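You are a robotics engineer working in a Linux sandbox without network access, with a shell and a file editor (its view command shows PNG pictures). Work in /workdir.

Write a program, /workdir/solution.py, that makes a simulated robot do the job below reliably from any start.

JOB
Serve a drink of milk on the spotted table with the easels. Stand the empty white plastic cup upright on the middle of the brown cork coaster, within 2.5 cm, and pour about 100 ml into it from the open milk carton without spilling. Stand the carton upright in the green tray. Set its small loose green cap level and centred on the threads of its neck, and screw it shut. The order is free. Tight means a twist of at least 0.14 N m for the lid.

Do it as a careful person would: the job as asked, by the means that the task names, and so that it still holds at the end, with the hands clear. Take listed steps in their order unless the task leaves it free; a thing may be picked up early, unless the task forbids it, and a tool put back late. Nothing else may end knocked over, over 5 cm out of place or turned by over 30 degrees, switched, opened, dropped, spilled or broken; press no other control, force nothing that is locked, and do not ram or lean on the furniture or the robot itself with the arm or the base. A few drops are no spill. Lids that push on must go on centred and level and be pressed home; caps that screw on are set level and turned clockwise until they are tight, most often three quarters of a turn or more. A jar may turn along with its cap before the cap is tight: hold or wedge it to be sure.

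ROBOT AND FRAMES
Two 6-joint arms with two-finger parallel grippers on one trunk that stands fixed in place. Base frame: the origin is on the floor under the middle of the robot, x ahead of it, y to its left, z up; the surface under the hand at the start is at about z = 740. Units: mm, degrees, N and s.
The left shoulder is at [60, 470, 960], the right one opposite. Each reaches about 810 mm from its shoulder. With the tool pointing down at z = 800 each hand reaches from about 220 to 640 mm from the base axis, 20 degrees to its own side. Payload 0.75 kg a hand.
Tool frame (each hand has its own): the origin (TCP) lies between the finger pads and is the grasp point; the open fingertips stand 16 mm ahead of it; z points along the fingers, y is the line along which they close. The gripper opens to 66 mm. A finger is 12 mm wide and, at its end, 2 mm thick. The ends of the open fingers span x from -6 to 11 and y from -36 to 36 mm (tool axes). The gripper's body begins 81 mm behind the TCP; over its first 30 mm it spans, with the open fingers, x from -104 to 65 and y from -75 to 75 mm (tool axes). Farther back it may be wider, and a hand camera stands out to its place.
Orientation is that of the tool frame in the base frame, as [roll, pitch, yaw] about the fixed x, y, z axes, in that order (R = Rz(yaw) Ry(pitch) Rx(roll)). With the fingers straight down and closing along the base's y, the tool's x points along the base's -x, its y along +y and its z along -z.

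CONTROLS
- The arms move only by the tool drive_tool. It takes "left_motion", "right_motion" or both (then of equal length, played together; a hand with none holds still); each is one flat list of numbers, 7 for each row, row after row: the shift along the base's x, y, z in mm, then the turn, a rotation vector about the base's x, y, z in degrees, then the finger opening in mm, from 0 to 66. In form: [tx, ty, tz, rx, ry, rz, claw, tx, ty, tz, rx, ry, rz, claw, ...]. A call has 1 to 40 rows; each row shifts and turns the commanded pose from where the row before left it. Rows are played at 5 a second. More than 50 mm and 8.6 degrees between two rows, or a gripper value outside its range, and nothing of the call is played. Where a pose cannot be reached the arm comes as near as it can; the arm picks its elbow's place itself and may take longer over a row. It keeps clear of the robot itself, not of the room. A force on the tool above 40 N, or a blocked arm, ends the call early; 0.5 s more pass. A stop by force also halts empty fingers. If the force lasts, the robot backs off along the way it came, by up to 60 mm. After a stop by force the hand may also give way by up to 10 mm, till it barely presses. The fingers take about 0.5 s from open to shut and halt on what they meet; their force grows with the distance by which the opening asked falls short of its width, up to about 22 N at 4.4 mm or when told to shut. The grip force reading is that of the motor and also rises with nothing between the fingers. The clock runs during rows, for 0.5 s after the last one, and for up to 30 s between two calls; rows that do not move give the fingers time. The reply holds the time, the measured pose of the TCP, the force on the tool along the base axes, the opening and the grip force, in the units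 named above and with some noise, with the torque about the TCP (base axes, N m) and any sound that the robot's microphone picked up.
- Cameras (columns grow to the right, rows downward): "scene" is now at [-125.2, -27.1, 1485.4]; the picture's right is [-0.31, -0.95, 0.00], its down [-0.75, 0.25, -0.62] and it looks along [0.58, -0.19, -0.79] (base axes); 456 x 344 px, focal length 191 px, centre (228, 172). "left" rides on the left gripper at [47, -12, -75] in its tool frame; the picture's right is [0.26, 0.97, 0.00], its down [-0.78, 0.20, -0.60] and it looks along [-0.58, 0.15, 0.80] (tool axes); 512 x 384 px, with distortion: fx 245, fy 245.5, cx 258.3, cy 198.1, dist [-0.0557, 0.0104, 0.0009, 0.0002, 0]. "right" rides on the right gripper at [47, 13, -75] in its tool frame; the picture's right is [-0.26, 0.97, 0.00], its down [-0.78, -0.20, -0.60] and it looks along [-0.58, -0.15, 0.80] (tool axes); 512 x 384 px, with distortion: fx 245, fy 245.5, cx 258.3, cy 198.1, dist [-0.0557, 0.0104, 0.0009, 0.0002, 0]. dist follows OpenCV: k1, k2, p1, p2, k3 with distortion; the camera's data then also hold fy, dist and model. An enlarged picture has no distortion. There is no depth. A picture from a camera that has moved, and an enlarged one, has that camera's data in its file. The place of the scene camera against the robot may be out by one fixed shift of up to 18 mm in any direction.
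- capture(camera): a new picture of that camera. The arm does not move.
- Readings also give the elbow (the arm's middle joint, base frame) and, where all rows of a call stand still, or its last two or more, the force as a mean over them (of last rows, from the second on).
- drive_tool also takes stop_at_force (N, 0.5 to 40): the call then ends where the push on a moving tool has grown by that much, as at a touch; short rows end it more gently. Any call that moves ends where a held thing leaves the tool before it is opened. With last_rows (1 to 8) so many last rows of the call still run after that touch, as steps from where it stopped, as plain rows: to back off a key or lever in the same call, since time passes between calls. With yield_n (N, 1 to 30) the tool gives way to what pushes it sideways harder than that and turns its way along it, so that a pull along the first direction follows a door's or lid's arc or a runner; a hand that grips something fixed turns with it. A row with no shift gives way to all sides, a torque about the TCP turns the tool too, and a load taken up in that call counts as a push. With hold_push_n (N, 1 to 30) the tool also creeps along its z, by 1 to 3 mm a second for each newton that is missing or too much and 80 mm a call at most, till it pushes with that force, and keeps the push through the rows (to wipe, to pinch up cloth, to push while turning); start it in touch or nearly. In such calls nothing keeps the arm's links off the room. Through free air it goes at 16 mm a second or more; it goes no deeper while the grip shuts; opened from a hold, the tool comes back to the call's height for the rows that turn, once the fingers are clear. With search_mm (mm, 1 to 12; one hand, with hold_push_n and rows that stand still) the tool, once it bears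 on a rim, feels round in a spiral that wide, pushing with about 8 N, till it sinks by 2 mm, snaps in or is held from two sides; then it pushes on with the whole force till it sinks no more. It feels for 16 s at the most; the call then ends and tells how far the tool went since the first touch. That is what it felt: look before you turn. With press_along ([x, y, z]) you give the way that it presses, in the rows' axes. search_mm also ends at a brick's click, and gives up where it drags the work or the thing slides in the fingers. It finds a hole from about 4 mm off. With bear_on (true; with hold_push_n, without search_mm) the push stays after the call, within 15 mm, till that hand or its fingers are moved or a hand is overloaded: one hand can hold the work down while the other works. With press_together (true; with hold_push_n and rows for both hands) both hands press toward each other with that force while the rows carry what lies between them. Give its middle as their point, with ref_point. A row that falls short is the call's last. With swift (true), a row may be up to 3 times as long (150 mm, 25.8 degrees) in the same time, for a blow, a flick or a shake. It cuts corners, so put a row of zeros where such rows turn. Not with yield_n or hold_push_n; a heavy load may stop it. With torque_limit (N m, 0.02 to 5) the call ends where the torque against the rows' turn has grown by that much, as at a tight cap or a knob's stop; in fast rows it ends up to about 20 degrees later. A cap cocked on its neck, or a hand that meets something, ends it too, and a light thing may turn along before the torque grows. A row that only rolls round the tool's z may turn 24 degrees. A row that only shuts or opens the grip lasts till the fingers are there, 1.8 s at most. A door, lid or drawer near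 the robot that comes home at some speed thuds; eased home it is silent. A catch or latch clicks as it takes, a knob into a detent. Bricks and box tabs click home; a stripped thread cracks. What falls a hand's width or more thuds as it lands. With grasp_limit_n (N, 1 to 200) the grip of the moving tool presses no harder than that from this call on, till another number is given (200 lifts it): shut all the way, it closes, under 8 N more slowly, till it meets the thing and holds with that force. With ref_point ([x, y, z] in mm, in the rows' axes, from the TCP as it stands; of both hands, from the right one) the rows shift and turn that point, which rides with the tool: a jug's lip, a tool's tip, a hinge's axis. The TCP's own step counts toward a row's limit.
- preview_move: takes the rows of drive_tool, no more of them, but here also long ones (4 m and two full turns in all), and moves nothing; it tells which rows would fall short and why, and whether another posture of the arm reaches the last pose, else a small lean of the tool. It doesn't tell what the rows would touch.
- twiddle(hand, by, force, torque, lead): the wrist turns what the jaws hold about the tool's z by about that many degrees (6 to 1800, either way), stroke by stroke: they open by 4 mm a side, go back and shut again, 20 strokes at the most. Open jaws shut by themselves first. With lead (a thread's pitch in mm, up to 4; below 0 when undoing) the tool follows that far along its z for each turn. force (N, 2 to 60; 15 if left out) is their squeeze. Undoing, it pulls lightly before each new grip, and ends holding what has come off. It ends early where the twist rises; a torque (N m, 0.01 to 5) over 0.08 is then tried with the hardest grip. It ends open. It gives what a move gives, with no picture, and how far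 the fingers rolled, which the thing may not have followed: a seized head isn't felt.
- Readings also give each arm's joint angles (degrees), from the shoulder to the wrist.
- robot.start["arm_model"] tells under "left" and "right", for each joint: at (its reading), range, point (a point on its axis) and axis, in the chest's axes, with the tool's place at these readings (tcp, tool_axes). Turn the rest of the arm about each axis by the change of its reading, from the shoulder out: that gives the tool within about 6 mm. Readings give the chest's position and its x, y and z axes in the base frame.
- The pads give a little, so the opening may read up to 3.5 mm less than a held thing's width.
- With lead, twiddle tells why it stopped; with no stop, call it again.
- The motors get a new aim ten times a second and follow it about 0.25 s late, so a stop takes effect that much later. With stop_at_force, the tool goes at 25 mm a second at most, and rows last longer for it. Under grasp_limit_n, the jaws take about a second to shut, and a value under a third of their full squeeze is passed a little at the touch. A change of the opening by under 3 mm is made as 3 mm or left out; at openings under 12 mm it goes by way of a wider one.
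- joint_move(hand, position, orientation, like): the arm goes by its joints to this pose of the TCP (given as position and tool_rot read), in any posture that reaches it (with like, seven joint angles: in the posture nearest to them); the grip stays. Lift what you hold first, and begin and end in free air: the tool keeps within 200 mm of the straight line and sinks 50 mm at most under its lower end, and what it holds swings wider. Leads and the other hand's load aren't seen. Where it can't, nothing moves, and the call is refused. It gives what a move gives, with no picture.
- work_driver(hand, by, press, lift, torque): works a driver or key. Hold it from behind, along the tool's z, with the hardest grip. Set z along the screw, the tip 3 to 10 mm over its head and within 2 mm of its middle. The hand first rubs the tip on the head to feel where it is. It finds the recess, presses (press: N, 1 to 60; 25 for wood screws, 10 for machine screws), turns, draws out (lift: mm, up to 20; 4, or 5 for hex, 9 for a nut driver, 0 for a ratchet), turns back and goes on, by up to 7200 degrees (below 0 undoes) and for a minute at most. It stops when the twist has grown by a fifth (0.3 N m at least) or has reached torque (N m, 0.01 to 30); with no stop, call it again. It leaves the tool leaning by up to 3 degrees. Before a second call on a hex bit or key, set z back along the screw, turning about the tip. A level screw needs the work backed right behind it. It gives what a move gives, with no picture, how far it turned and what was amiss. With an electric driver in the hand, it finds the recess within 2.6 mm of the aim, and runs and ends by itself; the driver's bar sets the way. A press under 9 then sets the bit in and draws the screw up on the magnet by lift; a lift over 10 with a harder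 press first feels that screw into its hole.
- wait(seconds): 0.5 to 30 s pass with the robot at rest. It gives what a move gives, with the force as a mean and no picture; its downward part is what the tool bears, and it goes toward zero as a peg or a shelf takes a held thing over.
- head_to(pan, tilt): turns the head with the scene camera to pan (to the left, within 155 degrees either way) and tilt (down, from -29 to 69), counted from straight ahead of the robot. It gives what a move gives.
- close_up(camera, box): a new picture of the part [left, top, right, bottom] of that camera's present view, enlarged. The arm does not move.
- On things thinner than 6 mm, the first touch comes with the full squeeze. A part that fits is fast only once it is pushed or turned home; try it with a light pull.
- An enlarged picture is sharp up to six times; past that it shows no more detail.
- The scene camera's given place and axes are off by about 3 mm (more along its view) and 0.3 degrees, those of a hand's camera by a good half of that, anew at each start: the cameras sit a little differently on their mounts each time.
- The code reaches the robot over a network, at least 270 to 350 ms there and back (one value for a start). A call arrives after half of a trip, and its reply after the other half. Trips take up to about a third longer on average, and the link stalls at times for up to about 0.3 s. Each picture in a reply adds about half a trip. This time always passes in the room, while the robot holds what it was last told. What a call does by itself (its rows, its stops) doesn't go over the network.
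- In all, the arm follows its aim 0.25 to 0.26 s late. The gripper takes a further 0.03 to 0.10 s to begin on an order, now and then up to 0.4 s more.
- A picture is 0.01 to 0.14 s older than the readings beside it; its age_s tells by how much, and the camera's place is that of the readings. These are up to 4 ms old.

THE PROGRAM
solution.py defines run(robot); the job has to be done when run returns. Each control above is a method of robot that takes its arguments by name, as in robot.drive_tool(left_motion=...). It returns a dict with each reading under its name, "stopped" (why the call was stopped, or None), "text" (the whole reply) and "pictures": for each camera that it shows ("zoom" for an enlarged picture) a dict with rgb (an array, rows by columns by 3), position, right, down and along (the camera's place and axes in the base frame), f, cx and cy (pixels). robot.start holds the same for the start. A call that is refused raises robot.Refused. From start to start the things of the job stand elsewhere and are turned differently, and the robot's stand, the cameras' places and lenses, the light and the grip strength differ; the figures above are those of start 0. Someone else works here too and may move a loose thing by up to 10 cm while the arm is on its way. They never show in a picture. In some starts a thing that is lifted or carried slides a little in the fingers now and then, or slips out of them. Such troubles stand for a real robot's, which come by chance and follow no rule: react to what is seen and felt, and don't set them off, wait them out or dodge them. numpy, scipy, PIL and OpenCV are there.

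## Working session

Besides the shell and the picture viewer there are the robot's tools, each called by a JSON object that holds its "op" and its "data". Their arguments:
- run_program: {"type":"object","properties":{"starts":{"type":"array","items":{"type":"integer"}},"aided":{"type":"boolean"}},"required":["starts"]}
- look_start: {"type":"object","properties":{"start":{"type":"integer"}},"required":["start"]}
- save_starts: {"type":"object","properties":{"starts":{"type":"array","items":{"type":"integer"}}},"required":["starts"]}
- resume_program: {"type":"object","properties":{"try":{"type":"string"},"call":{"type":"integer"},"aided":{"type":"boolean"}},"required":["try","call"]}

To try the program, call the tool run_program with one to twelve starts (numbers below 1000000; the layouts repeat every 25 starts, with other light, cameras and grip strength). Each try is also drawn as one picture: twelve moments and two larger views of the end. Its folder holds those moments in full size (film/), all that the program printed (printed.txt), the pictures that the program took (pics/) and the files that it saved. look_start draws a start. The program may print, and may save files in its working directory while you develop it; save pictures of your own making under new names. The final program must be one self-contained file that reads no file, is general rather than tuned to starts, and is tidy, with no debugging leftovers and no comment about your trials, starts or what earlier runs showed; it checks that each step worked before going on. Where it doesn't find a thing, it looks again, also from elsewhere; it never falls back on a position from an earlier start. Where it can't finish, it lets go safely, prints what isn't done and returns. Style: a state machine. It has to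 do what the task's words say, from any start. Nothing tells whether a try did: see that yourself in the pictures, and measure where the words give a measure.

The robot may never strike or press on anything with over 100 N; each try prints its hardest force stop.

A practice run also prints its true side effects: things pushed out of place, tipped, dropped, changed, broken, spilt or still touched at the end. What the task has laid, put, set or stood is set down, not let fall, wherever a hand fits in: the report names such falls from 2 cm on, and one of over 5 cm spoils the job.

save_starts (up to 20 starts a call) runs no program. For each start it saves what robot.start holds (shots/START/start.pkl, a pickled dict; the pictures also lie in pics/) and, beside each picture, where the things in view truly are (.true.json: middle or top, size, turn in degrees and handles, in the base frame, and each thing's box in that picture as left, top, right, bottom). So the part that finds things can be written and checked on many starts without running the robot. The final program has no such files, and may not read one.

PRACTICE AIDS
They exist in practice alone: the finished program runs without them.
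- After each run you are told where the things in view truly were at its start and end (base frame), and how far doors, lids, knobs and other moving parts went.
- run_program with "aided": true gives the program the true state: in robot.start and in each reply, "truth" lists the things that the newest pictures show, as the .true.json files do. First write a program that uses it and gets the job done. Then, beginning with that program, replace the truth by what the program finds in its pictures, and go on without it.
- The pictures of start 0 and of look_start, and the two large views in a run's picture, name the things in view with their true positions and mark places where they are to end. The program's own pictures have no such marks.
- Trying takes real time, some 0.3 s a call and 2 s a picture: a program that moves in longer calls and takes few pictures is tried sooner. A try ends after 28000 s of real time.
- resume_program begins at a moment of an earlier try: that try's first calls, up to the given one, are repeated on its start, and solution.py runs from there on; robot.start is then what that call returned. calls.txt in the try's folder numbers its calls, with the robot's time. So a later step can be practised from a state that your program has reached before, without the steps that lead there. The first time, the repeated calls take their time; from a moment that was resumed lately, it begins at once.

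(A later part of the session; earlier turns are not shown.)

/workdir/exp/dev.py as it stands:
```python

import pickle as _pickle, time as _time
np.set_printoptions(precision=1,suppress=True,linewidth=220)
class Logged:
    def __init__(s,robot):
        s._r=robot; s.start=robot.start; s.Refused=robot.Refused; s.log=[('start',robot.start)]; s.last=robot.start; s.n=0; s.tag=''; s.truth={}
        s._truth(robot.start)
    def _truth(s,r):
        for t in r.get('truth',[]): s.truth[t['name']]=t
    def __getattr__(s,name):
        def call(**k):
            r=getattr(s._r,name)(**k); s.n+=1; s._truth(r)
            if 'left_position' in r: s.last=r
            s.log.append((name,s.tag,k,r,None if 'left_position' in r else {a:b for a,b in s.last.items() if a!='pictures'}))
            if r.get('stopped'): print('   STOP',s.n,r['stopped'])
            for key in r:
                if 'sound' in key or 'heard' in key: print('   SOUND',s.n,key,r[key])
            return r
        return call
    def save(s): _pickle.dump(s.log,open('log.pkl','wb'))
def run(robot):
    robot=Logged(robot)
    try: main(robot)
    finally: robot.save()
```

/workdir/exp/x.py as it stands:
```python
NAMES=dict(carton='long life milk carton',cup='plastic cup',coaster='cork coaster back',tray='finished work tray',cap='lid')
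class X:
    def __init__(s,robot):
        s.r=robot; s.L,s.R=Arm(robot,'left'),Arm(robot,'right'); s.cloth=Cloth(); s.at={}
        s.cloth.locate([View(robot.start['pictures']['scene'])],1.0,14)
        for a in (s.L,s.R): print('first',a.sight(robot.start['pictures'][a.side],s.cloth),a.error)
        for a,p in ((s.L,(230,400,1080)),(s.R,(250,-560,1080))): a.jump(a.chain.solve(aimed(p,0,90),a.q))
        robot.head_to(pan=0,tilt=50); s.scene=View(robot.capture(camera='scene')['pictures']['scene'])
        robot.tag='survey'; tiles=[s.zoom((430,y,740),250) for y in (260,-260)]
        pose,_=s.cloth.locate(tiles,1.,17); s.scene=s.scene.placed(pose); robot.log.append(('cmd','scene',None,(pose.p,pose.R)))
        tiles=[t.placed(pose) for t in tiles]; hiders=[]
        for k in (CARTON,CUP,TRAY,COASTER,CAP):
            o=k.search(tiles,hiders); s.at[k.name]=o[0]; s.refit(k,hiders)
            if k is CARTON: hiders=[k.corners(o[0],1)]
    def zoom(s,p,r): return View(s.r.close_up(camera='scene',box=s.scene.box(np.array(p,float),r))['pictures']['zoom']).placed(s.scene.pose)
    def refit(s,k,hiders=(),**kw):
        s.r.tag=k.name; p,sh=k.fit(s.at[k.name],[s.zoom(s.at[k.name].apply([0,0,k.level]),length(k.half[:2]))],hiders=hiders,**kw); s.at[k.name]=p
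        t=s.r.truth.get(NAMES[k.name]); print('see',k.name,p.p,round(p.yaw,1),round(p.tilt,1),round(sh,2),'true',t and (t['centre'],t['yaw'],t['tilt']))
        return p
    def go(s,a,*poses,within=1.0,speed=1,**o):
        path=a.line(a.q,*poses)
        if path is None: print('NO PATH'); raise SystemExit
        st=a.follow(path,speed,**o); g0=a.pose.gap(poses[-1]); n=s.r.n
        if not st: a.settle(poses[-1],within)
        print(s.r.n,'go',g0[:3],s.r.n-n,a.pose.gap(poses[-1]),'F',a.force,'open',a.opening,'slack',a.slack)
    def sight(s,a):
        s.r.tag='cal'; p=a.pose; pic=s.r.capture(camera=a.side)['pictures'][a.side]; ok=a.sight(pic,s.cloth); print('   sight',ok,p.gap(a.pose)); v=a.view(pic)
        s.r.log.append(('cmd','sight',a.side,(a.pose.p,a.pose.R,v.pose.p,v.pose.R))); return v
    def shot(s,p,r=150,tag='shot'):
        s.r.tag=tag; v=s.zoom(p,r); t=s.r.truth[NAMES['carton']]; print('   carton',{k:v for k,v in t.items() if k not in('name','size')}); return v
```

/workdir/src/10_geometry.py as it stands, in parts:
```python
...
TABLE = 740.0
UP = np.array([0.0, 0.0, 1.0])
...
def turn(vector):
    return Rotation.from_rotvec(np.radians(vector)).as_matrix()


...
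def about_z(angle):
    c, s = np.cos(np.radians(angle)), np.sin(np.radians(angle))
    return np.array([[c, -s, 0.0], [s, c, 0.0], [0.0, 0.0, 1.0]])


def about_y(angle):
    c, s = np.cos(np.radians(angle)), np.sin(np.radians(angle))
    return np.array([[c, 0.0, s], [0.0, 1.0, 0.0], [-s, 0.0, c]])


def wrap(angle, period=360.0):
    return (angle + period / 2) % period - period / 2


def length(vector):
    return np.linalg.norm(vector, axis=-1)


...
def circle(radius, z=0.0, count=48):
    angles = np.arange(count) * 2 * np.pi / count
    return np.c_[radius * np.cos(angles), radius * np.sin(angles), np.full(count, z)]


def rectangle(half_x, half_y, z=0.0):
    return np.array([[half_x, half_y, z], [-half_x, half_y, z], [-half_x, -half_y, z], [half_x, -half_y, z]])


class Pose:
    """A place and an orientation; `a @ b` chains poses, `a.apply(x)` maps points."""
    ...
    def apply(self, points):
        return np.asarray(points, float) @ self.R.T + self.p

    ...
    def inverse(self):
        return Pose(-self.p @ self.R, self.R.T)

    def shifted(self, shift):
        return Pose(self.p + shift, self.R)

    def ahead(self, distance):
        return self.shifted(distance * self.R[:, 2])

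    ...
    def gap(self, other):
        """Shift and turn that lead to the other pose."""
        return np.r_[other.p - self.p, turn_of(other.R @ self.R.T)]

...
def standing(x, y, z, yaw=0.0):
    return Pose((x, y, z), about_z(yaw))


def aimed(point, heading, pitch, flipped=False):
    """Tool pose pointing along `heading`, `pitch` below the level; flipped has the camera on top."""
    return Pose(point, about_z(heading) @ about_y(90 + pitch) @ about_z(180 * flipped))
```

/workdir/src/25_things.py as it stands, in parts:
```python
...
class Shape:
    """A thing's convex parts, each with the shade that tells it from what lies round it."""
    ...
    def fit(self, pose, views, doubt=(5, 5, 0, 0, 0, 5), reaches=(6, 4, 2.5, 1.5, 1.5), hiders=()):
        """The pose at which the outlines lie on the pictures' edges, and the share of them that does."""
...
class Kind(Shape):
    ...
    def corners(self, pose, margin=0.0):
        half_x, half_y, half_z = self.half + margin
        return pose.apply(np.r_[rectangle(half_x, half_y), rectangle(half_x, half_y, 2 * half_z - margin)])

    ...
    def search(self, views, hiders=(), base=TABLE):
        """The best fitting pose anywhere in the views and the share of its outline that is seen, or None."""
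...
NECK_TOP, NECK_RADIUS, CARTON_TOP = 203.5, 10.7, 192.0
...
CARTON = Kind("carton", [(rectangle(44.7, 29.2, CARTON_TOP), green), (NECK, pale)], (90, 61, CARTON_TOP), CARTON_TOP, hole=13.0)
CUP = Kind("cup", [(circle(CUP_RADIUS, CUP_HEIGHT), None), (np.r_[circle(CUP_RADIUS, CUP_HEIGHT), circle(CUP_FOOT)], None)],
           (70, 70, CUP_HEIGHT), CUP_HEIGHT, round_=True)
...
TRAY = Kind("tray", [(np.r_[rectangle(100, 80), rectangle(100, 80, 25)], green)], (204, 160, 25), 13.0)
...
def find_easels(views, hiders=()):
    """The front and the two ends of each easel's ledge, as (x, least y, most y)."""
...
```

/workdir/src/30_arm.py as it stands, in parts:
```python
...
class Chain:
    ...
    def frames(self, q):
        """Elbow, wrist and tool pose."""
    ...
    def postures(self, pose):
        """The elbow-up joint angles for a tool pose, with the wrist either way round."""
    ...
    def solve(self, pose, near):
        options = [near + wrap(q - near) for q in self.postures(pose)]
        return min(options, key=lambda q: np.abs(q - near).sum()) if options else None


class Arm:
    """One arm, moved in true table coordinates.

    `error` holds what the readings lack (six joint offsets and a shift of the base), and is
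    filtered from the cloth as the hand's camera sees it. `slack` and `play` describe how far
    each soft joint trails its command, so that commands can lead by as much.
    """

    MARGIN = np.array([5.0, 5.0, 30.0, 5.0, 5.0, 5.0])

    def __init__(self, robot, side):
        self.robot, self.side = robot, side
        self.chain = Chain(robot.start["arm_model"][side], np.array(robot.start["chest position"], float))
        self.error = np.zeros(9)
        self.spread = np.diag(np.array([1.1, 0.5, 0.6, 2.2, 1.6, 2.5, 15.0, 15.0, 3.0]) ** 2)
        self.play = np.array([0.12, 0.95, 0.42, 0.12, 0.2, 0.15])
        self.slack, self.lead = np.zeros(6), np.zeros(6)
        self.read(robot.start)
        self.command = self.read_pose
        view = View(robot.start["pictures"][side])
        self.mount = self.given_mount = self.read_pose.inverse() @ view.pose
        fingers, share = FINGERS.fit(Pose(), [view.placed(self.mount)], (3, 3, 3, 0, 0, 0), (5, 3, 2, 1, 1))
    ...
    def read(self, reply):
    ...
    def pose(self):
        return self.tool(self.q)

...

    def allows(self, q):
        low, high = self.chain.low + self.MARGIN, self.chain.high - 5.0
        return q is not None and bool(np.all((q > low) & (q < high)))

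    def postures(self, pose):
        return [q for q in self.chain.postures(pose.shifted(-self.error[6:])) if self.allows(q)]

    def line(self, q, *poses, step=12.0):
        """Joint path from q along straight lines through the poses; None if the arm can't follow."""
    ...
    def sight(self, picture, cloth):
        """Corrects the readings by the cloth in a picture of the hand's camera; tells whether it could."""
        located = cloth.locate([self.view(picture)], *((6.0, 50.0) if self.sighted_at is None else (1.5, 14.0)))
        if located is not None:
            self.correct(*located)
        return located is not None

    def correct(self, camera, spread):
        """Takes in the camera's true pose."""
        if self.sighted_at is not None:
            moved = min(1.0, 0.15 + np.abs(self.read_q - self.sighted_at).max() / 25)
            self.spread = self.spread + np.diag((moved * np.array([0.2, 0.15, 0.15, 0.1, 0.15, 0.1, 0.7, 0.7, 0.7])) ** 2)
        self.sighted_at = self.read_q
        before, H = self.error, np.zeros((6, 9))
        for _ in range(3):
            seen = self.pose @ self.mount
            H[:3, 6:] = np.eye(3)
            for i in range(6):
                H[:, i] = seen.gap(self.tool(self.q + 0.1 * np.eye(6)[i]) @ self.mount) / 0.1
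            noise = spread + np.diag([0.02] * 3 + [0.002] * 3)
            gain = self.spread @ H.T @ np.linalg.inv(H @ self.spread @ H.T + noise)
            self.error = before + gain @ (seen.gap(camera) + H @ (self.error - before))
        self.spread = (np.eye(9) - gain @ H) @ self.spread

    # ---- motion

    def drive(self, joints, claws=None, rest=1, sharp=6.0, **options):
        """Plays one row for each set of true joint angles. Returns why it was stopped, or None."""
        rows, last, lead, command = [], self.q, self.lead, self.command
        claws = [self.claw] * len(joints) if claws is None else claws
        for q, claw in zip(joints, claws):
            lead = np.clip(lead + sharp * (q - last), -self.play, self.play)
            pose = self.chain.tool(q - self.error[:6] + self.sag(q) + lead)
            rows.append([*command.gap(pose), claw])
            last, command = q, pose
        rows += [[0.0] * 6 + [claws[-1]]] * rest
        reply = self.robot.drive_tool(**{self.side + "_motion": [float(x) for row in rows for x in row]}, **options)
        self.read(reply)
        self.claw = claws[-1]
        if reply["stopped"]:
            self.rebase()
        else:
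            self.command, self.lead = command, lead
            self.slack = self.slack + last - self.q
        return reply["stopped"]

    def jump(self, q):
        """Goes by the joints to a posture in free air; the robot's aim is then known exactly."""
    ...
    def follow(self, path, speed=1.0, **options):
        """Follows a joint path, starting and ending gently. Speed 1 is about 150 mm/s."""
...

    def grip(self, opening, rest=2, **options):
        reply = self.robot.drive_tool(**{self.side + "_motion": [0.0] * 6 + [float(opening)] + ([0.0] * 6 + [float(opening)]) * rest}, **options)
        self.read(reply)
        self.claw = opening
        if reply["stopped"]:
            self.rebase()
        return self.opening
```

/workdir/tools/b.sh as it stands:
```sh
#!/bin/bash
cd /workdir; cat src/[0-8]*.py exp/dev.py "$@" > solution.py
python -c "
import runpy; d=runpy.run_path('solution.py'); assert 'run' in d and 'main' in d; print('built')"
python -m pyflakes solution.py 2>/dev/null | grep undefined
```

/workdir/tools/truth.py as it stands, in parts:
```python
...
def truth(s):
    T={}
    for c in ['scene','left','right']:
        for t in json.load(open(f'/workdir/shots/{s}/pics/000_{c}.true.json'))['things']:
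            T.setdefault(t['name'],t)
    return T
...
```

{"op": "run_program", "data": {"starts": [0], "aided": true}}

```text
start 0: the program ran to its end; ended at 64 s after 45 calls; force stops 0; side effects: none; picture: runs/011_start0/film.png
truly, at the start (base frame, mm): plastic cup middle [535.0, -242.0, 782.0], turned 17.0 degrees; cork coaster back middle [247.0, -226.0, 742.0], turned 144.0 degrees; long life milk carton middle [414.0, -154.0, 842.0], turned 52.0 degrees; finished tray top [340.0, 40.0, 744.0], turned -90.0 degrees; finished work tray middle [340.0, 40.0, 752.0], turned -90.0 degrees; lid middle [300.0, 170.0, 745.0], turned -180.0 degrees; near table easel board middle [573.0, 178.0, 909.0], turned to 56.2 degrees (shut 20.0, open 80.0); flower painting middle [539.0, 228.0, 885.0], turned -90.0 degrees; coloured pencil middle [278.0, -349.0, 744.0], turned -160.0 degrees; pencil sketch middle [405.0, -225.0, 740.0], its own corners [[396.0, -43.0, 740.0], [231.0, -173.0, 740.0], [414.0, -407.0, 741.0], [579.0, -277.0, 740.0]], 100% lying open; blank canvas middle [554.0, -582.0, 952.0], turned -90.0 degrees; far table easel board middle [543.0, -572.0, 909.0], turned to 56.2 degrees (shut 20.0, open 80.0)
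truly, at the end (base frame, mm): plastic cup middle [535.0, -242.0, 782.0], turned 17.0 degrees; cork coaster back middle [247.0, -226.0, 742.0], turned 144.0 degrees; long life milk carton middle [331.0, 25.0, 845.0], turned 75.0 degrees; finished tray top [340.0, 40.0, 744.0], turned -90.0 degrees; pencil sketch middle [405.0, -225.0, 740.0], its own corners [[396.0, -43.0, 740.0], [231.0, -173.0, 740.0], [414.0, -407.0, 741.0], [579.0, -277.0, 740.0]], 100% lying open; finished work tray middle [340.0, 40.0, 752.0], turned -90.0 degrees; coloured pencil middle [278.0, -349.0, 744.0], turned -160.0 degrees; flower painting middle [539.0, 228.0, 885.0], turned -90.0 degrees; lid middle [300.0, 170.0, 745.0], turned -180.0 degrees; near table easel board middle [573.0, 178.0, 909.0], turned to 56.2 degrees (shut 20.0, open 80.0)
truly, parts that move: near table easel board turns from 20 (shut) to 80 (open) degrees: 56.2 at the start, 56.2 to 56.2 on the way, 56.2 at the end; far table easel board turns from 20 (shut) to 80 (open) degrees: 56.2 at the start, 56.2 to 56.2 on the way, 56.2 at the end; far table easel stay turns from -45 (shut) to 60 (open) degrees: 0.2 at the start, 0.2 to 0.2 on the way, 0.2 at the end
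first True [-0.  -0.   0.   1.7  0.7 -2.9 11.8  4.   0.3]
first True [-0.3  0.1  0.1  0.8  1.2  0.5  9.  -0.1  0.5]
see carton [ 420.3 -153.5  740. ] 51.9 0.0 0.93 true ([414.0, -154.0, 842.0], 52.0, 0)
see cup [ 497.1 -393.5  740. ] 0.3 0.0 0.28 true ([535.0, -242.0, 782.0], 17.0, 0)
see tray [348.5  40.3 740. ] 0.0 0.0 0.69 true ([340.0, 40.0, 752.0], -90.0, 0)
see coaster [ 252.2 -226.   740. ] 53.5 0.0 0.68 true ([247.0, -226.0, 742.0], 144.0, 0)
see cap [305.9 170.6 740. ] -0.1 0.0 0.98 true ([300.0, 170.0, 745.0], -180.0, 0)
[[ 39.9   8.3  97.4   5.   54.8 165.9]]
14 go [-0.7  0.4 -2. ] 1 [-0.1 -0.3 -0.7 -0.2  0.1  0.2] F [-6.2 -5.5  0. ] open 65.9 slack [ 0.1  0.3  0.  -0.   0.2  0.1]
   sight True [ 1.  -0.2  0.5 -0.1  0.3 -0.1]
hand sees [-1.  -0.2  0.  -0.   0.  -0. ] 0.8392857142857143
22 go [ 0.2 -0.8 -0. ] 6 [-0.8 -0.4  0.6  0.  -0.1  0.3] F [ -8.9 -10.   -2.8] open 65.9 slack [ 0.1  0.  -0.1 -0.1  0.1 -0. ]
26 go [ 0.2 -1.8 -0.9] 3 [ 0.5 -0.1  0.4  0.2 -0.1 -0. ] F [-10.8 -10.7  -1.3] open 65.9 slack [-0.  -0.   0.2  0.1 -0.1 -0.1]
   sight True [-1.   0.9 -0.2  0.1  0.1 -0. ]
   carton {'centre': [414.0, -154.0, 842.0], 'yaw': 52.0, 'tilt': 0, 'foot_top_z': [740.0, 943.0]}
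grip 60.1 22.0
   carton {'centre': [414.0, -154.0, 842.0], 'yaw': 52.0, 'tilt': 0, 'foot_top_z': [740.0, 944.0]}
32 go [2.2 2.2 9. ] 1 [-0.2  0.6  0.7  0.   0.1  0. ] F [  2.3   0.9 -15.1] open 60.1 slack [ 0.  -0.9 -0.3  0.2 -0.3  0.2]
   sight True [-0.8  1.1  0.2  0.2 -0.  -0. ]
   carton {'centre': [415.0, -154.0, 882.0], 'yaw': 51.0, 'tilt': 1, 'foot_top_z': [780.0, 984.0]}
36 go [-0.2 -0.9 -4.3] 1 [-0.3 -0.2 -0.8 -0.2  0.1 -0. ] F [1.6 3.7 1.6] open 60.1 slack [ 0.  -0.4 -0.2  0.1 -0.2  0.1]
   sight True [-2.6  1.9 -0.7  0.   0.1  0.1]
   carton {'centre': [331.0, 26.0, 884.0], 'yaw': 75.0, 'tilt': 0, 'foot_top_z': [782.0, 985.0]}
39 go [ 0.8 -0.7 -2.5] 0 [ 0.8 -0.7 -2.5 -0.3 -0.  -0.1] F [3.7 6.  5.8] open 60.1 slack [ 0.  -0.2 -0.2 -0.2 -0.2  0.2]
   carton {'centre': [331.0, 25.0, 846.0], 'yaw': 75.0, 'tilt': 0, 'foot_top_z': [744.0, 947.0]}
open 65.9
42 go [-1.   0.3 -0.7] 0 [-1.   0.3 -0.7 -0.3  0.4  0. ] F [ 0.6 -0.9 -8.5] open 65.9 slack [ 0.   0.1 -0.6 -0.   0.5  0.3]
44 go [-0.9 -2.6 -5.5] 1 [ 0.5 -0.   2.4  0.5 -0.4 -0.1] F [1.  1.2 6.9] open 65.9 slack [-0.2  0.1  0.1  0.1  0.1 -0.3]
see carton [336.2  26.1 744. ] 74.9 0.0 0.93 true ([331.0, 25.0, 845.0], 75.0, 0)
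```

```bash
cd /workdir && cat >> exp/x.py <<'EOF'
    def hop(s,a,pose):
        qs=a.postures(pose); a.jump(min(qs,key=lambda q:np.abs(q-a.q).sum()))
def stage(x,yawt=75,off=(0,15)):
    R=x.R; c=x.at['carton']; yaw=wrap(c.yaw-60,180)+60
    g=aimed(c.apply([0,0,165])-15*about_z(yaw)[:,0],yaw,70,True); up=g.shifted([0,0,75])
    x.hop(R,up); x.go(R,up); x.sight(R); x.go(R,up,within=1); x.go(R,g,speed=.4,within=1.5)
    R.grip(0); x.go(R,g.shifted([0,0,40]),speed=.4,within=3); held=g.inverse()@c
    t=x.at['tray']; dest=standing(t.p[0]+off[0],t.p[1]+off[1],744,c.yaw+(yawt-yaw))
    x.go(R,dest.shifted([0,0,40])@held.inverse(),speed=.6,within=5)
    x.go(R,dest.shifted([0,0,-1])@held.inverse(),speed=.3,within=4)
    R.grip(66); x.go(R,R.pose.shifted([0,0,70]),speed=.5,within=9); x.go(R,R.pose.shifted([-60,-330,30]),within=20)
    x.at['carton']=dest; x.refit(CARTON)
def cupmove(x):
    R=x.R; robot=x.r
    robot.tag='survey'; v=x.zoom((480,-180,780),180); x.at['cup']=CUP.search([v])[0]; c=x.refit(CUP)
    b=standing(*c.p,0); g=b@Pose((0,33.2,71),turn([-8.4,0,0])@aimed((0,0,0),0,80,True).R)
    x.hop(R,g.shifted([0,0,170])); R.grip(32); x.go(R,g.ahead(-60),within=3); x.sight(R); x.go(R,g.ahead(-60),g,speed=.4)
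    print('grip',R.grip(0,grasp_limit_n=8),robot.last['right_grip_force']); x.sight(R); held=R.pose.inverse()@b
    x.go(R,g.shifted([0,0,25]),speed=.4,within=3); x.sight(R); print(robot.truth['plastic cup'])
    dest=standing(*x.at['coaster'].p[:2],744,0)
    x.go(R,dest.shifted([0,0,20])@held.inverse(),speed=.7,within=2); x.sight(R); print(robot.truth['plastic cup'])
    x.go(R,dest@held.inverse(),speed=.3,within=1.5); R.grip(28,grasp_limit_n=200); x.go(R,R.pose.ahead(-70),speed=.5,within=9); R.grip(66)
    x.go(R,R.pose.shifted([30,-100,100]),within=20); x.at['cup']=dest
def sidegrasp(x,h=75):
    R=x.R; robot=x.r; c=x.at['carton']; yaw=wrap(c.yaw-h,180)+h; c=standing(*c.p,yaw)
    g=c@aimed((-7,0,97),0,17,True); pre=g.shifted(c.R@[-62,0,35])
    far=pre.shifted([0,-30,130]); qs=R.postures(far); print(np.array(qs)); x.hop(R,far)
    x.refit(CUP); x.go(R,pre.shifted([0,0,60]),within=5); x.sight(R); x.go(R,pre); v=x.sight(R); x.go(R,pre); x.go(R,g,speed=.35,within=1.5); x.sight(R)
    print('grip',R.grip(0),robot.last['right_grip_force']); x.shot(c.apply([0,0,120])); return R.pose.inverse()@c
def spout(cup,h,tilt,sign,back=8,margin=8):
    t=np.radians(tilt); drop=max(12*np.cos(t)+21*np.sin(t)+max(0,35-back+21*np.cos(t)-12*np.sin(t))/np.tan(t)+margin,203*np.cos(t)+21*np.sin(t)+15-87)
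    Rz=about_z(h); R=Rz@turn([-sign*tilt,0,0]); lip=cup.p+[0,0,83+drop]-sign*back*Rz[:,1]
    return Pose(lip-R@[0,sign*9.25,NECK_TOP],R)
EOF
cat > exp/e6.py <<'EOF'
def main(robot):
    x=X(robot); L,R=x.L,x.R
    stage(x); cupmove(x); held=sidegrasp(x); inv=held.inverse()
    c=R.pose@held; cup=x.at['cup']
    x.go(R,R.pose.shifted([0,0,60]),speed=.4,within=3); x.shot(c.apply([0,0,160])); x.sight(R)
    s=lambda t:spout(cup,75,t,1)
    mid=standing(*s(45).apply([0,0,97])[:2],804,75)
    x.go(R,mid.shifted([0,0,10])@inv,speed=.6,within=5); x.shot(mid.apply([0,0,100]))
    x.go(R,*[s(t)@inv for t in (45,55,65)],speed=.4,within=2); x.shot(cup.apply([40,0,90]))
    for t in np.arange(70,100,1.5):
        R.drive([R.chain.solve((s(t)@inv).shifted(-R.error[6:]),R.q)],rest=2)
        robot.tag='pour'; x.zoom(cup.apply([0,0,70]),60); T=robot.truth
        print(robot.n,robot.last['t'],t,round((R.pose@held).tilt,1),{k:v for k,v in T[NAMES['carton']].items() if k not in('name','size')},{k:v for k,v in T['plastic cup'].items() if k not in('name','size','centre','yaw','foot_top_z')})
    print(robot.last['text'])
    x.go(R,*[s(t)@inv for t in (80,65,55,45)],mid.shifted([0,0,10])@inv,speed=.5,within=9); robot.tag='pour'; x.zoom(cup.apply([0,0,70]),60)
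EOF
tools/b.sh exp/x.py exp/e6.py
```

```text
built
```

{"op": "run_program", "data": {"starts": [0], "aided": true}}

```text
start 0: the program ran to its end; ended at 110 s after 61 calls; force stops 0; side effects: none; picture: runs/012_start0/film.png
truly, at the start (base frame, mm): plastic cup middle [535.0, -242.0, 782.0], turned 17.0 degrees; cork coaster back middle [247.0, -226.0, 742.0], turned 144.0 degrees; long life milk carton middle [414.0, -154.0, 842.0], turned 52.0 degrees; finished tray top [340.0, 40.0, 744.0], turned -90.0 degrees; finished work tray middle [340.0, 40.0, 752.0], turned -90.0 degrees; lid middle [300.0, 170.0, 745.0], turned -180.0 degrees; near table easel board middle [573.0, 178.0, 909.0], turned to 56.2 degrees (shut 20.0, open 80.0); flower painting middle [539.0, 228.0, 885.0], turned -90.0 degrees; coloured pencil middle [278.0, -349.0, 744.0], turned -160.0 degrees; pencil sketch middle [405.0, -225.0, 740.0], its own corners [[396.0, -43.0, 740.0], [231.0, -173.0, 740.0], [414.0, -407.0, 741.0], [579.0, -277.0, 740.0]], 100% lying open; blank canvas middle [554.0, -582.0, 952.0], turned -90.0 degrees; far table easel board middle [543.0, -572.0, 909.0], turned to 56.2 degrees (shut 20.0, open 80.0)
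truly, at the end (base frame, mm): plastic cup middle [246.0, -228.0, 786.0], turned 33.0 degrees; cork coaster back middle [248.0, -228.0, 742.0], turned 143.0 degrees; long life milk carton middle [342.0, 53.0, 845.0], turned 65.0 degrees; finished tray top [340.0, 40.0, 744.0], turned -90.0 degrees; finished work tray middle [340.0, 40.0, 752.0], turned -90.0 degrees; lid middle [300.0, 170.0, 745.0], turned -180.0 degrees; pencil sketch middle [405.0, -225.0, 740.0], its own corners [[396.0, -43.0, 740.0], [231.0, -173.0, 740.0], [414.0, -407.0, 741.0], [579.0, -277.0, 740.0]], 100% lying open; near table easel board middle [573.0, 178.0, 909.0], turned to 56.2 degrees (shut 20.0, open 80.0); flower painting middle [539.0, 228.0, 885.0], turned -90.0 degrees; coloured pencil middle [278.0, -349.0, 744.0], turned -160.0 degrees
truly, parts that move: near table easel board turns from 20 (shut) to 80 (open) degrees: 56.2 at the start, 56.2 to 56.2 on the way, 56.2 at the end; far table easel board turns from 20 (shut) to 80 (open) degrees: 56.2 at the start, 56.2 to 56.2 on the way, 56.2 at the end; far table easel stay turns from -45 (shut) to 60 (open) degrees: 0.2 at the start, 0.2 to 0.2 on the way, 0.2 at the end
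.4  0.4 -0.2] F [2.3 1.3 6.3] open 65.9 slack [ 0.1  0.1 -0.   0.   0.1  0.2]
23 go [-1.2 -0.7  0.1] 0 [-1.2 -0.7  0.1  0.1  0.   0.3] F [2.9 1.2 6.6] open 65.9 slack [ 0.  -0.1  0.3  0.4  0.1 -0.4]
26 go [4.9 1.9 9.7] 1 [-0.9 -0.2 -1.1 -0.2  0.2 -0.1] F [  0.7   1.6 -14.7] open 60.1 slack [-0.1 -0.7 -0.3  0.1 -0.2 -0.2]
27 go [-0.6  0.6 -1.9] 0 [-0.6  0.6 -1.9 -0.3  0.   0.1] F [-13.1 -22.2 -10.1] open 60.1 slack [ 0.1 -0.4 -0.5 -0.1 -0.1 -0. ]
33 go [ -2.6  -4.1 -12.4] 5 [-1.   0.1  0.1 -0.1  0.  -0.1] F [ 4.3  5.9 30.6] open 60.1 slack [ 0.2  4.2  1.5 -0.3  1.  -0. ]
36 go [ 6.3 12.  45.2] 1 [ 0.7 -1.5  6.3  0.2 -0.4  0.3] F [ 0.  -1.1 -8.3] open 65.9 slack [ 0.1 -0.3  0.3  0.2 -0.2 -0.4]
37 go [ 0.7 -0.9 -5. ] 0 [ 0.7 -0.9 -5.  -0.7  1.  -0.5] F [10.5  8.2  0.9] open 65.9 slack [-0.1  0.8  0.2  0.1 -0.1  0. ]
see carton [347.9  54.1 744. ] 64.8 0.0 0.97 true ([342.0, 53.0, 845.0], 65.0, 0)
see cup [ 542.  -242.1  740. ] 0.5 0.0 0.9 true ([535.0, -242.0, 782.0], 17.0, 0)
43 go [ 0.5 -0.2  0.9] 0 [ 0.5 -0.2  0.9 -0.1 -0.2  0.4] F [4.4 2.1 5.7] open 31.9 slack [ 0.  -0.1  0.  -0.2 -0.1 -0.3]
   sight True [-0.9  0.5 -2.   0.2  0.2  0.1]
45 go [-0.2 -0.1  0.2] 0 [-0.2 -0.1  0.2  0.3  0.1 -0.5] F [3.2 4.7 5.4] open 31.9 slack [-0.1 -0.2  0.1  0.1 -0.1 -0.1]
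grip 5.0 8.6
   sight True [-0.6  1.5 -1.2  0.3 -0.2  0. ]
48 go [-0.6 -0.2 -0.3] 0 [-0.6 -0.2 -0.3 -0.5  0.2 -0.3] F [ 1.8  1.3 -8.1] open 5.0 slack [ 0.   0.1 -0.3 -0.1  0.6  0.3]
   sight True [-0.7  0.9  9.4 -1.4 -0.3  0.1]
{'name': 'plastic cup', 'centre': [540.0, -239.0, 812.0], 'size': [71.0, 68.0, 83.0], 'yaw': 23.0, 'tilt': 3, 'foot_top_z': [768.0, 856.0]}
52 go [-0.5 -0.5 -2.3] 2 [-0.5  1.2  0.6  0.3 -0.1 -0.4] F [ 5.7  9.7 -6.4] open 5.0 slack [ 0.1 -0.2 -0.  -0.1 -0.   0.1]
   sight False [-1.   1.8  0.6  0.3 -0.1 -0. ]
{'name': 'plastic cup', 'centre': [245.0, -223.0, 801.0], 'size': [71.0, 68.0, 83.0], 'yaw': 23.0, 'tilt': 2, 'foot_top_z': [757.0, 844.0]}
55 go [-1.  -2.5 -4.4] 1 [-0.1  0.2  0.4 -0.  -0.1 -0.2] F [ 0.8  4.9 12.4] open 4.8 slack [0.1 0.5 0.  0.1 0.1 0. ]
57 go [1.1 1.1 4. ] 0 [ 1.1  1.1  4.   0.7 -0.6  0.2] F [ 0.9 -2.6 -9.5] open 27.7 slack [ 0.1 -0.2  0.1 -0.3 -0.1  0.1]
59 go [-0.   1.2 -1.3] 0 [-0.   1.2 -1.3 -0.3  0.5 -0. ] F [ 0.3  0.7 -9.6] open 65.7 slack [ 0.2  0.4 -0.2 -0.1  0.1  0. ]
[[  57.7    2.5  126.4  162.2   22.8   14.4]
 [  57.7    2.5  126.4  -17.8  -22.8 -165.6]]
see cup [ 251.7 -227.8  744. ] -0.9 0.0 0.96 true ([246.0, -228.0, 786.0], 33.0, 0)
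NO PATH
```

```bash
cd /workdir && head -c 1800 runs/012_start0/printed.txt | tail -c 900; sed -n 22,38p runs/012_start0/calls.txt | cut -c1-150; ls runs/012_start0 runs/012_start0/film
```

```text
en 65.9 slack [ 0.  -0.1  0.3  0.4  0.1 -0.4]
26 go [4.9 1.9 9.7] 1 [-0.9 -0.2 -1.1 -0.2  0.2 -0.1] F [  0.7   1.6 -14.7] open 60.1 slack [-0.1 -0.7 -0.3  0.1 -0.2 -0.2]
27 go [-0.6  0.6 -1.9] 0 [-0.6  0.6 -1.9 -0.3  0.   0.1] F [-13.1 -22.2 -10.1] open 60.1 slack [ 0.1 -0.4 -0.5 -0.1 -0.1 -0. ]
33 go [ -2.6  -4.1 -12.4] 5 [-1.   0.1  0.1 -0.1  0.  -0.1] F [ 4.3  5.9 30.6] open 60.1 slack [ 0.2  4.2  1.5 -0.3  1.  -0. ]
36 go [ 6.3 12.  45.2] 1 [ 0.7 -1.5  6.3  0.2 -0.4  0.3] F [ 0.  -1.1 -8.3] open 65.9 slack [ 0.1 -0.3  0.3  0.2 -0.2 -0.4]
37 go [ 0.7 -0.9 -5. ] 0 [ 0.7 -0.9 -5.  -0.7  1.  -0.5] F [10.5  8.2  0.9] open 65.9 slack [-0.1  0.8  0.2  0.1 -0.1  0. ]
see carton [347.9  54.1 744. ] 64.8 0.0 0.97 true ([342.0, 53.0, 845.0], 65.0, 0)
see cup [ 542.  -242.1  740. ] 0.5 0.0 0.9 true ([535.0, -242.0, 782.0], 17.0, 0)
43 go [ 0.5 -0.2  0.9] 0 [ 0.5 -0.2  0.9 -0.1 -0.2  0.4] F [4.4 22 28.6 s drive_tool
23 32.0 s drive_tool
24 33.6 s drive_tool
25 36.5 s drive_tool
26 37.7 s drive_tool
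27 42.3 s drive_tool
28 45.3 s drive_tool
29 46.5 s drive_tool
30 47.8 s drive_tool
31 49.0 s drive_tool
32 50.3 s drive_tool
33 51.5 s drive_tool
34 53.1 s drive_tool
35 56.1 s drive_tool
36 57.4 s drive_tool
37 61.9 s drive_tool
38 62.2 s close_up
runs/012_start0:
calls.txt
film
film.png
log.pkl
pics
printed.txt
solution.py

runs/012_start0/film:
00_0s.png
01_8s.png
02_13s.png
03_24s.png
04_38s.png
05_52s.png
06_57s.png
07_68s.png
08_80s.png
09_95s.png
10_102s.png
11_110s.png
```

View /workdir/runs/012_start0/film.png

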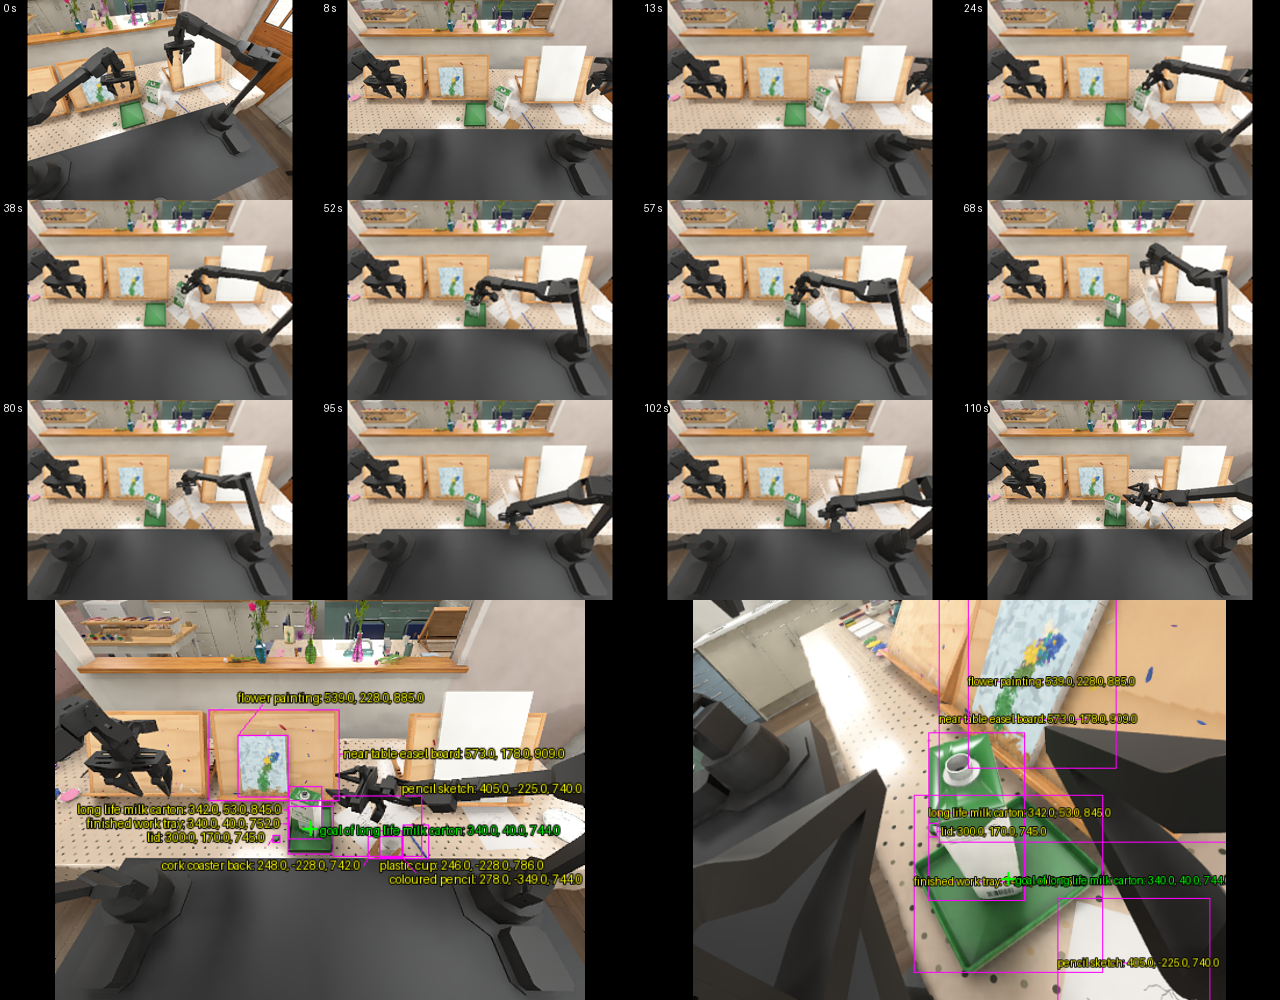

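```bash
cd /workdir && python - <<'EOF'
a=open('src/30_arm.py').read()
a=a.replace('''        if located is not None:
            self.correct(*located)
        return located is not None
''','''        return located is not None and self.correct(*located)
''')
i=a.index('    def correct('); j=a.index('    # ---- motion')
a=a[:i]+'''    def correct(self, camera, spread):
        """Takes in the camera's true pose, unless it is far from what the readings allow."""
        known = self.spread
        if self.sighted_at is not None:
            moved = min(1.0, 0.15 + np.abs(self.read_q - self.sighted_at).max() / 25)
            known = known + np.diag((moved * np.array([0.2, 0.15, 0.15, 0.1, 0.15, 0.1, 0.8, 0.8, 0.8])) ** 2)
        before, H = self.error, np.zeros((6, 9))
        for _ in range(3):
            seen = self.pose @ self.mount
            H[:3, 6:] = np.eye(3)
            for i in range(6):
                H[:, i] = seen.gap(self.tool(self.q + 0.1 * np.eye(6)[i]) @ self.mount) / 0.1
            weight = np.linalg.inv(H @ known @ H.T + spread + np.diag([0.03] * 3 + [0.003] * 3))
            miss = seen.gap(camera) + H @ (self.error - before)
            self.error = before + known @ H.T @ weight @ miss
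        if miss @ weight @ miss > 60:
            self.error = before
            return False
        self.spread = known - known @ H.T @ weight @ H @ known
        self.sighted_at = self.read_q
        return True

'''+a[j:]
a=a.replace('''    def drive(self, joints, claws=None, rest=1, sharp=6.0, **options):
        """Plays one row for each set of true joint angles. Returns why it was stopped, or None."""''','''    def drive(self, joints, claws=None, rest=1, sharp=6.0, free=True, **options):
        """Plays one row for each set of true joint angles. Returns why it was stopped, or None.

        In free air, what the joints fall short by is learned; in touch, it is not.
        """''')
a=a.replace("            self.slack = self.slack + last - self.q\n","            if free:\n                self.slack = np.clip(self.slack + last - self.q, -1.5, 1.5)\n")
a=a.replace('''    def grip(self''','''    def relax(self):
        """Takes the command back to where the tool stands, so that it presses on nothing."""
        self.lead = np.zeros(6)
        return self.drive([self.q], free=False)

    def lower(self, distance, beyond=9.0):
        """Goes down until the hand or its load bears on something; tells how far that was, or None."""
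        start = self.pose
        for depth in distance + beyond * np.arange(1, 4):
            path = self.line(self.q, start.shifted(-depth * UP), step=6.0)
            if path is None:
                return None
            stopped = self.follow(path, 0.25, free=False, rest=2)
            sunk = start.p[2] - self.pose.p[2]
            if stopped or depth - sunk > 0.5 * beyond:
                self.relax()
                return sunk
        return None

    def grip(self''')
a=a.replace('''    def allows(self, q):''','''    def balls(self, q, opening):
        """The arm as balls (x, y, z, radius): the fingers' come first."""
        elbow, wrist, tool = self.chain.frames(q)
        hand = np.r_[self.FINGER + (0, opening / 2, 0, 0), (self.FINGER + (0, opening / 2, 0, 0)) * (1, -1, 1, 1), self.BODY]
        parts = np.linspace(0, 0.85, 6)[:, None]
        links = np.r_[elbow + parts * (wrist - elbow), elbow + parts[1:4] * (self.chain.shoulder - elbow)]
        return np.c_[np.r_[tool.apply(hand[:, :3]), links] + self.error[6:], np.r_[hand[:, 3], [40.0] * len(links)]]

    def allows(self, q):''')
a=a.replace('''    MARGIN = np.array([5.0, 5.0, 30.0, 5.0, 5.0, 5.0])
''','''    MARGIN = np.array([5.0, 5.0, 30.0, 5.0, 5.0, 5.0])
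    FINGER = np.array([[3, 2, 11, 5], [2, 5, 0, 9], [0, 9, -18, 15], [-12, 14, -42, 17], [12, 14, -42, 17]], float)
    BODY = np.array([[x, y, -88, 22] for x in (-10, 10) for y in (-57, -28, 0, 28, 57)]
                    + [[52, -10, -84, 15], [52, 10, -84, 15], [35, 0, -98, 16], [-48, 0, -122, 18], [-72, 0, -116, 26],
                       [-91, 0, -112, 26], [0, 0, -128, 40], [0, 0, -165, 42], [0, 0, -200, 45]], float)
''')
open('src/30_arm.py','w').write(a)
EOF
cat > src/40_room.py <<'EOF'


# ---------------------------------------------------------------- the room

class Room:
    """What the arms must keep clear of, as boxes with rounded upright edges."""

    def __init__(self, base):
        self.boxes = {"table": (Pose((600, 0, TABLE - 200)), (900, 2000, 200), 0),
                      "platform": (Pose(base + (-125, 0, 635)), (302, 700, 200), 0)}

    def put(self, kind, pose):
        self.boxes[kind.name] = (pose @ Pose((0, 0, kind.half[2])), kind.half, kind.half[0] * kind.round)
        if kind is CARTON:
            self.boxes["neck"] = (pose @ Pose((0, 0, CARTON_TOP)), (12, 12, NECK_TOP - CARTON_TOP), 12)

    def take(self, kind):
        for name in (kind.name, "neck" * (kind is CARTON)):
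            self.boxes.pop(name, None)

    def put_easel(self, number, front, low, high):
        """A ledge with the frame behind it, and a board that leans back from it."""
        middle, half = (low + high) / 2, (high - low) / 2
        lean = about_y(34)
        self.boxes[f"frame {number}"] = (Pose((front + 170, middle, TABLE + 25)), (168, half, 30), 0)
        self.boxes[f"board {number}"] = (Pose((front + 25, middle, TABLE + 25) + lean @ (20, 0, 220), lean), (45, half, 220), 0)

    def distances(self, balls, names):
        """How far each ball is from each of the named boxes."""
        poses, halves, rounds = zip(*(self.boxes[name] for name in names))
        rounds = np.array(rounds, float)[:, None]
        local = np.einsum("bnj,bji->bni", balls[:, :3] - np.array([pose.p for pose in poses])[:, None],
                          np.array([pose.R for pose in poses]))
        out = np.abs(local) - np.array(halves, float)[:, None]
        flat = out[..., :2] + rounds[..., None]
        out = np.stack([length(np.maximum(flat, 0)) + np.minimum(flat.max(-1), 0) - rounds, out[..., 2]], -1)
        return length(np.maximum(out, 0)) + np.minimum(out.max(-1), 0) - balls[:, 3]

    def clearance(self, arm, path, opening=66.0, load=None, near=(), other=None):
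        """Least distance along a joint path; the fingers and the load may come `near` the named boxes."""
        if path is None:
            return -np.inf
        names = list(self.boxes)
        balls = np.array([arm.balls(q, opening) for q in path])
        exempt = np.arange(balls.shape[1]) < 2 * len(arm.FINGER)
        if load is not None:
            carried = np.array([np.c_[arm.tool(q).apply(load), np.zeros(len(load))] for q in path])
            balls, exempt = np.concatenate([balls, carried], 1), np.r_[exempt, [True] * len(load)]
        gaps = self.distances(balls.reshape(-1, 4), names).reshape(len(names), len(path), -1).min(1)
        least = gaps[~(np.isin(names, near)[:, None] & exempt)].min()
        if other is not None:
            theirs, ours = other.balls(other.q, other.claw), balls.reshape(-1, 1, 4)
            least = min(least, (length(ours[..., :3] - theirs[:, :3]) - ours[..., 3] - theirs[:, 3]).min() - 10)
        return least

    def route(self, arm, goal, other, margin=20.0):
        """Postures, joined by straight joint moves, that take an empty hand to the goal posture; or None."""
        def free(start, end):
            path = np.linspace(start, end, int(np.abs(end - start).max() / 3) + 2)
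            return self.clearance(arm, path, other=other) > need

        need = min(margin, *(self.clearance(arm, [q], other=other) - 2 for q in (arm.q, goal)))
        if free(arm.q, goal):
            return [goal]
        random = np.random.default_rng(0)

        def raised(q):
            return np.r_[q[0], q[1] - random.uniform(0, 30), q[2] - random.uniform(0, 25), q[3:]]

        for attempt in range(300):
            vias = [raised(arm.q), raised(goal)]
            if attempt % 2:
                vias.insert(1, raised(np.mean(vias, 0) + random.normal(0, 0.1 * attempt, 6)))
            stops = [arm.q, *vias, goal]
            if all(map(arm.allows, vias)) and all(map(free, stops, stops[1:])):
                return stops[1:]
        return None


def surface(kind):
    """Points that stand for a carried thing."""
    half_x, half_y, half_z = kind.half
    if kind.round:
        return np.r_[circle(half_x, 2 * half_z, 12), circle(0.7 * half_x, 0, 8)]
    ring = np.r_[rectangle(half_x, half_y), rectangle(half_x / 3, half_y), [[half_x, 0, 0], [-half_x, 0, 0]]]
    return np.concatenate([ring + z * UP for z in np.linspace(0, 2 * half_z, 8)])
EOF
python - <<'EOF'
s=open('/workdir/exp/x.py').read()
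s=s.replace("            if k is CARTON: hiders=[k.corners(o[0],1)]\n","""            if k is CARTON: hiders=[k.corners(o[0],1)]
        s.room=Room(s.R.error[6:]*[1,1,0])
        for k in (CARTON,TRAY): s.room.put(k,s.at[k.name])
        for i,e in enumerate(find_easels(tiles,hiders)): s.room.put_easel(i,*e)
""")
s=s.replace("def stage(","""    def travel(s,a,goal):
        stops=s.room.route(a,goal,s.L if a is s.R else s.R); print('route',len(stops))
        for q in stops:
            if q[4]*a.q[4]<0 or min(abs(q[4]),abs(a.q[4]))<15: a.jump(q)
            else: a.follow(np.linspace(a.q,q,20),1.3)
def stage(""",1)
s=s.replace("""    x.go(R,dest.shifted([0,0,-1])@held.inverse(),speed=.3,within=4)
""","""    x.shot(dest.apply([0,0,150])); x.sight(R); print('lowered',R.lower(40),R.force)
""").replace("x.at['carton']=dest; x.refit(CARTON)","x.at['carton']=dest; x.room.put(CARTON,x.refit(CARTON))")
s=s.replace("x.go(R,dest@held.inverse(),speed=.3,within=1.5); R.grip(28","print('lowered',R.lower(20,6),R.force); R.grip(28").replace("x.at['cup']=dest\n","x.at['cup']=dest; x.room.put(CUP,dest)\n")
s=s[:s.index('def sidegrasp')]+'''
def spout(cup,h,tilt,sign,back=8,margin=9):
    t=np.radians(max(tilt,1)); back=back+max(0,60-tilt)*1.15
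    drop=max(12*np.cos(t)+21*np.sin(t)+max(0,35-back+21*np.cos(t)-12*np.sin(t))/np.tan(t)+margin,203*np.cos(t)+21*np.sin(t)+np.interp(tilt,[40,75],[48,15])-87)
    Rz=about_z(h); R=Rz@turn([-sign*tilt,0,0]); lip=cup.p+[0,0,83+drop]-sign*back*Rz[:,1]
    return Pose(lip-R@[0,sign*9.25,NECK_TOP],R)
def planside(x,show=6):
    R=x.R; room=x.room; c0=x.at['carton']; cup=x.at['cup']; out=[]; t0=_time.time()
    for yaw in (c0.yaw,c0.yaw+180):
      c=standing(*c0.p,yaw)
      for pitch,flip in ((5,False),(15,False),(17,True)):
        held=aimed((-7,0,97),0,pitch,flip); g=c@held; pre=g.shifted(c.R@[-62,0,15])
        for q in R.postures(pre):
            room.put(CARTON,c); p=R.line(q,g); cl=room.clearance(R,p,near=('carton',))
            if cl<5: continue
            room.take(CARTON); load=held.local(surface(CARTON)); p=R.line(p[-1],g.shifted([0,0,48]))
            if p is None: continue
            for h in range(-60,150,15):
              for sign in (1,-1):
                p1=R.line(p[-1],spout(cup,h,0,sign)@held,step=24)
                c1=room.clearance(R,p1,61,load)
                if c1<8: continue
                p2=R.line(p1[-1],*[spout(cup,h,t,sign)@held for t in (20,40,60,70,80,90,103)],step=24); c2=room.clearance(R,p2,61,load)
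                if c2>4: out.append((round(min(abs(np.array(p1+p2)[:,4]))),round(cl),round(c1),round(c2),round(wrap(yaw)),pitch,flip,h,sign,q))
    room.put(CARTON,c0); print('planned',len(out),_time.time()-t0)
    return out
'''
open('/workdir/exp/x.py','w').write(s)
EOF
cat > exp/e6.py <<'EOF'
def main(robot):
    x=X(robot); L,R=x.L,x.R
    stage(x,90,(-20,10)); cupmove(x); x.room.put(CUP,x.refit(CUP)); cup=x.at['cup']
    opts=planside(x)
    for o in opts: print(o)
    o=max(opts,key=lambda o:o[0]+100*(not o[6])+50*(o[8]>0)-abs(o[7]-60)*.5); print('chosen',o); yaw,pitch,flip,h,sign,q=o[4:]
    c=standing(*x.at['carton'].p,yaw); held=aimed((-7,0,97),0,pitch,flip); g=c@held; pre=g.shifted(c.R@[-62,0,15])
    x.travel(R,q); x.go(R,pre); v=x.sight(R)
    BOX=Shape((np.r_[rectangle(44.7,29.5,5),rectangle(44.7,29.5,CARTON_TOP)],None))
    p,sh=BOX.fit(c,[v],(4,4,2,0,0,1)); print('box',c.inverse().R@c.gap(p)[:3],c.gap(p)[5],sh); c=p
    g=c@held; pre=g.shifted(c.R@[-62,0,15]); x.go(R,pre,within=.8); x.go(R,g.shifted(c.R@[-40,0,8]),speed=.3,within=.8); x.sight(R); x.go(R,g,speed=.3,within=9); x.shot(c.apply([0,0,120]))
    print('grip',R.grip(0),robot.last['right_grip_force']); x.shot(c.apply([0,0,120])); inv=c.inverse()@R.pose; held=inv.inverse()
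    x.go(R,R.pose.shifted([0,0,48]),speed=.4,within=3); x.shot(c.apply([0,0,160])); x.sight(R)
    s=lambda t:spout(cup,h,t,sign)
    x.go(R,s(0)@inv,speed=.6,within=5); x.shot(s(0).apply([0,0,100]))
    x.go(R,*[s(t)@inv for t in (20,40,50,60)],speed=.4,within=2); x.shot(cup.apply([40,0,90]))
    for t in np.arange(62,98,2.):
        R.drive([R.chain.solve((s(t)@inv).shifted(-R.error[6:]),R.q)],rest=2)
        robot.tag='pour'; x.zoom(cup.apply([0,0,70]),60); T=robot.truth
        print(robot.n,robot.last['t'],t,round((R.pose@held).tilt,1),(R.pose@held).apply([0,0,101.5]),{k:v for k,v in T[NAMES['carton']].items() if k not in('name','size','foot_top_z')},{k:v for k,v in T['plastic cup'].items() if k not in('name','size','centre','yaw','foot_top_z')})
    print(robot.last['text'])
    x.go(R,*[s(t)@inv for t in (80,70,60,40,20,0)],speed=.5,within=9); robot.tag='pour'; x.zoom(cup.apply([0,0,70]),60)
EOF
tools/b.sh exp/x.py exp/e6.py
```

```text
built
```

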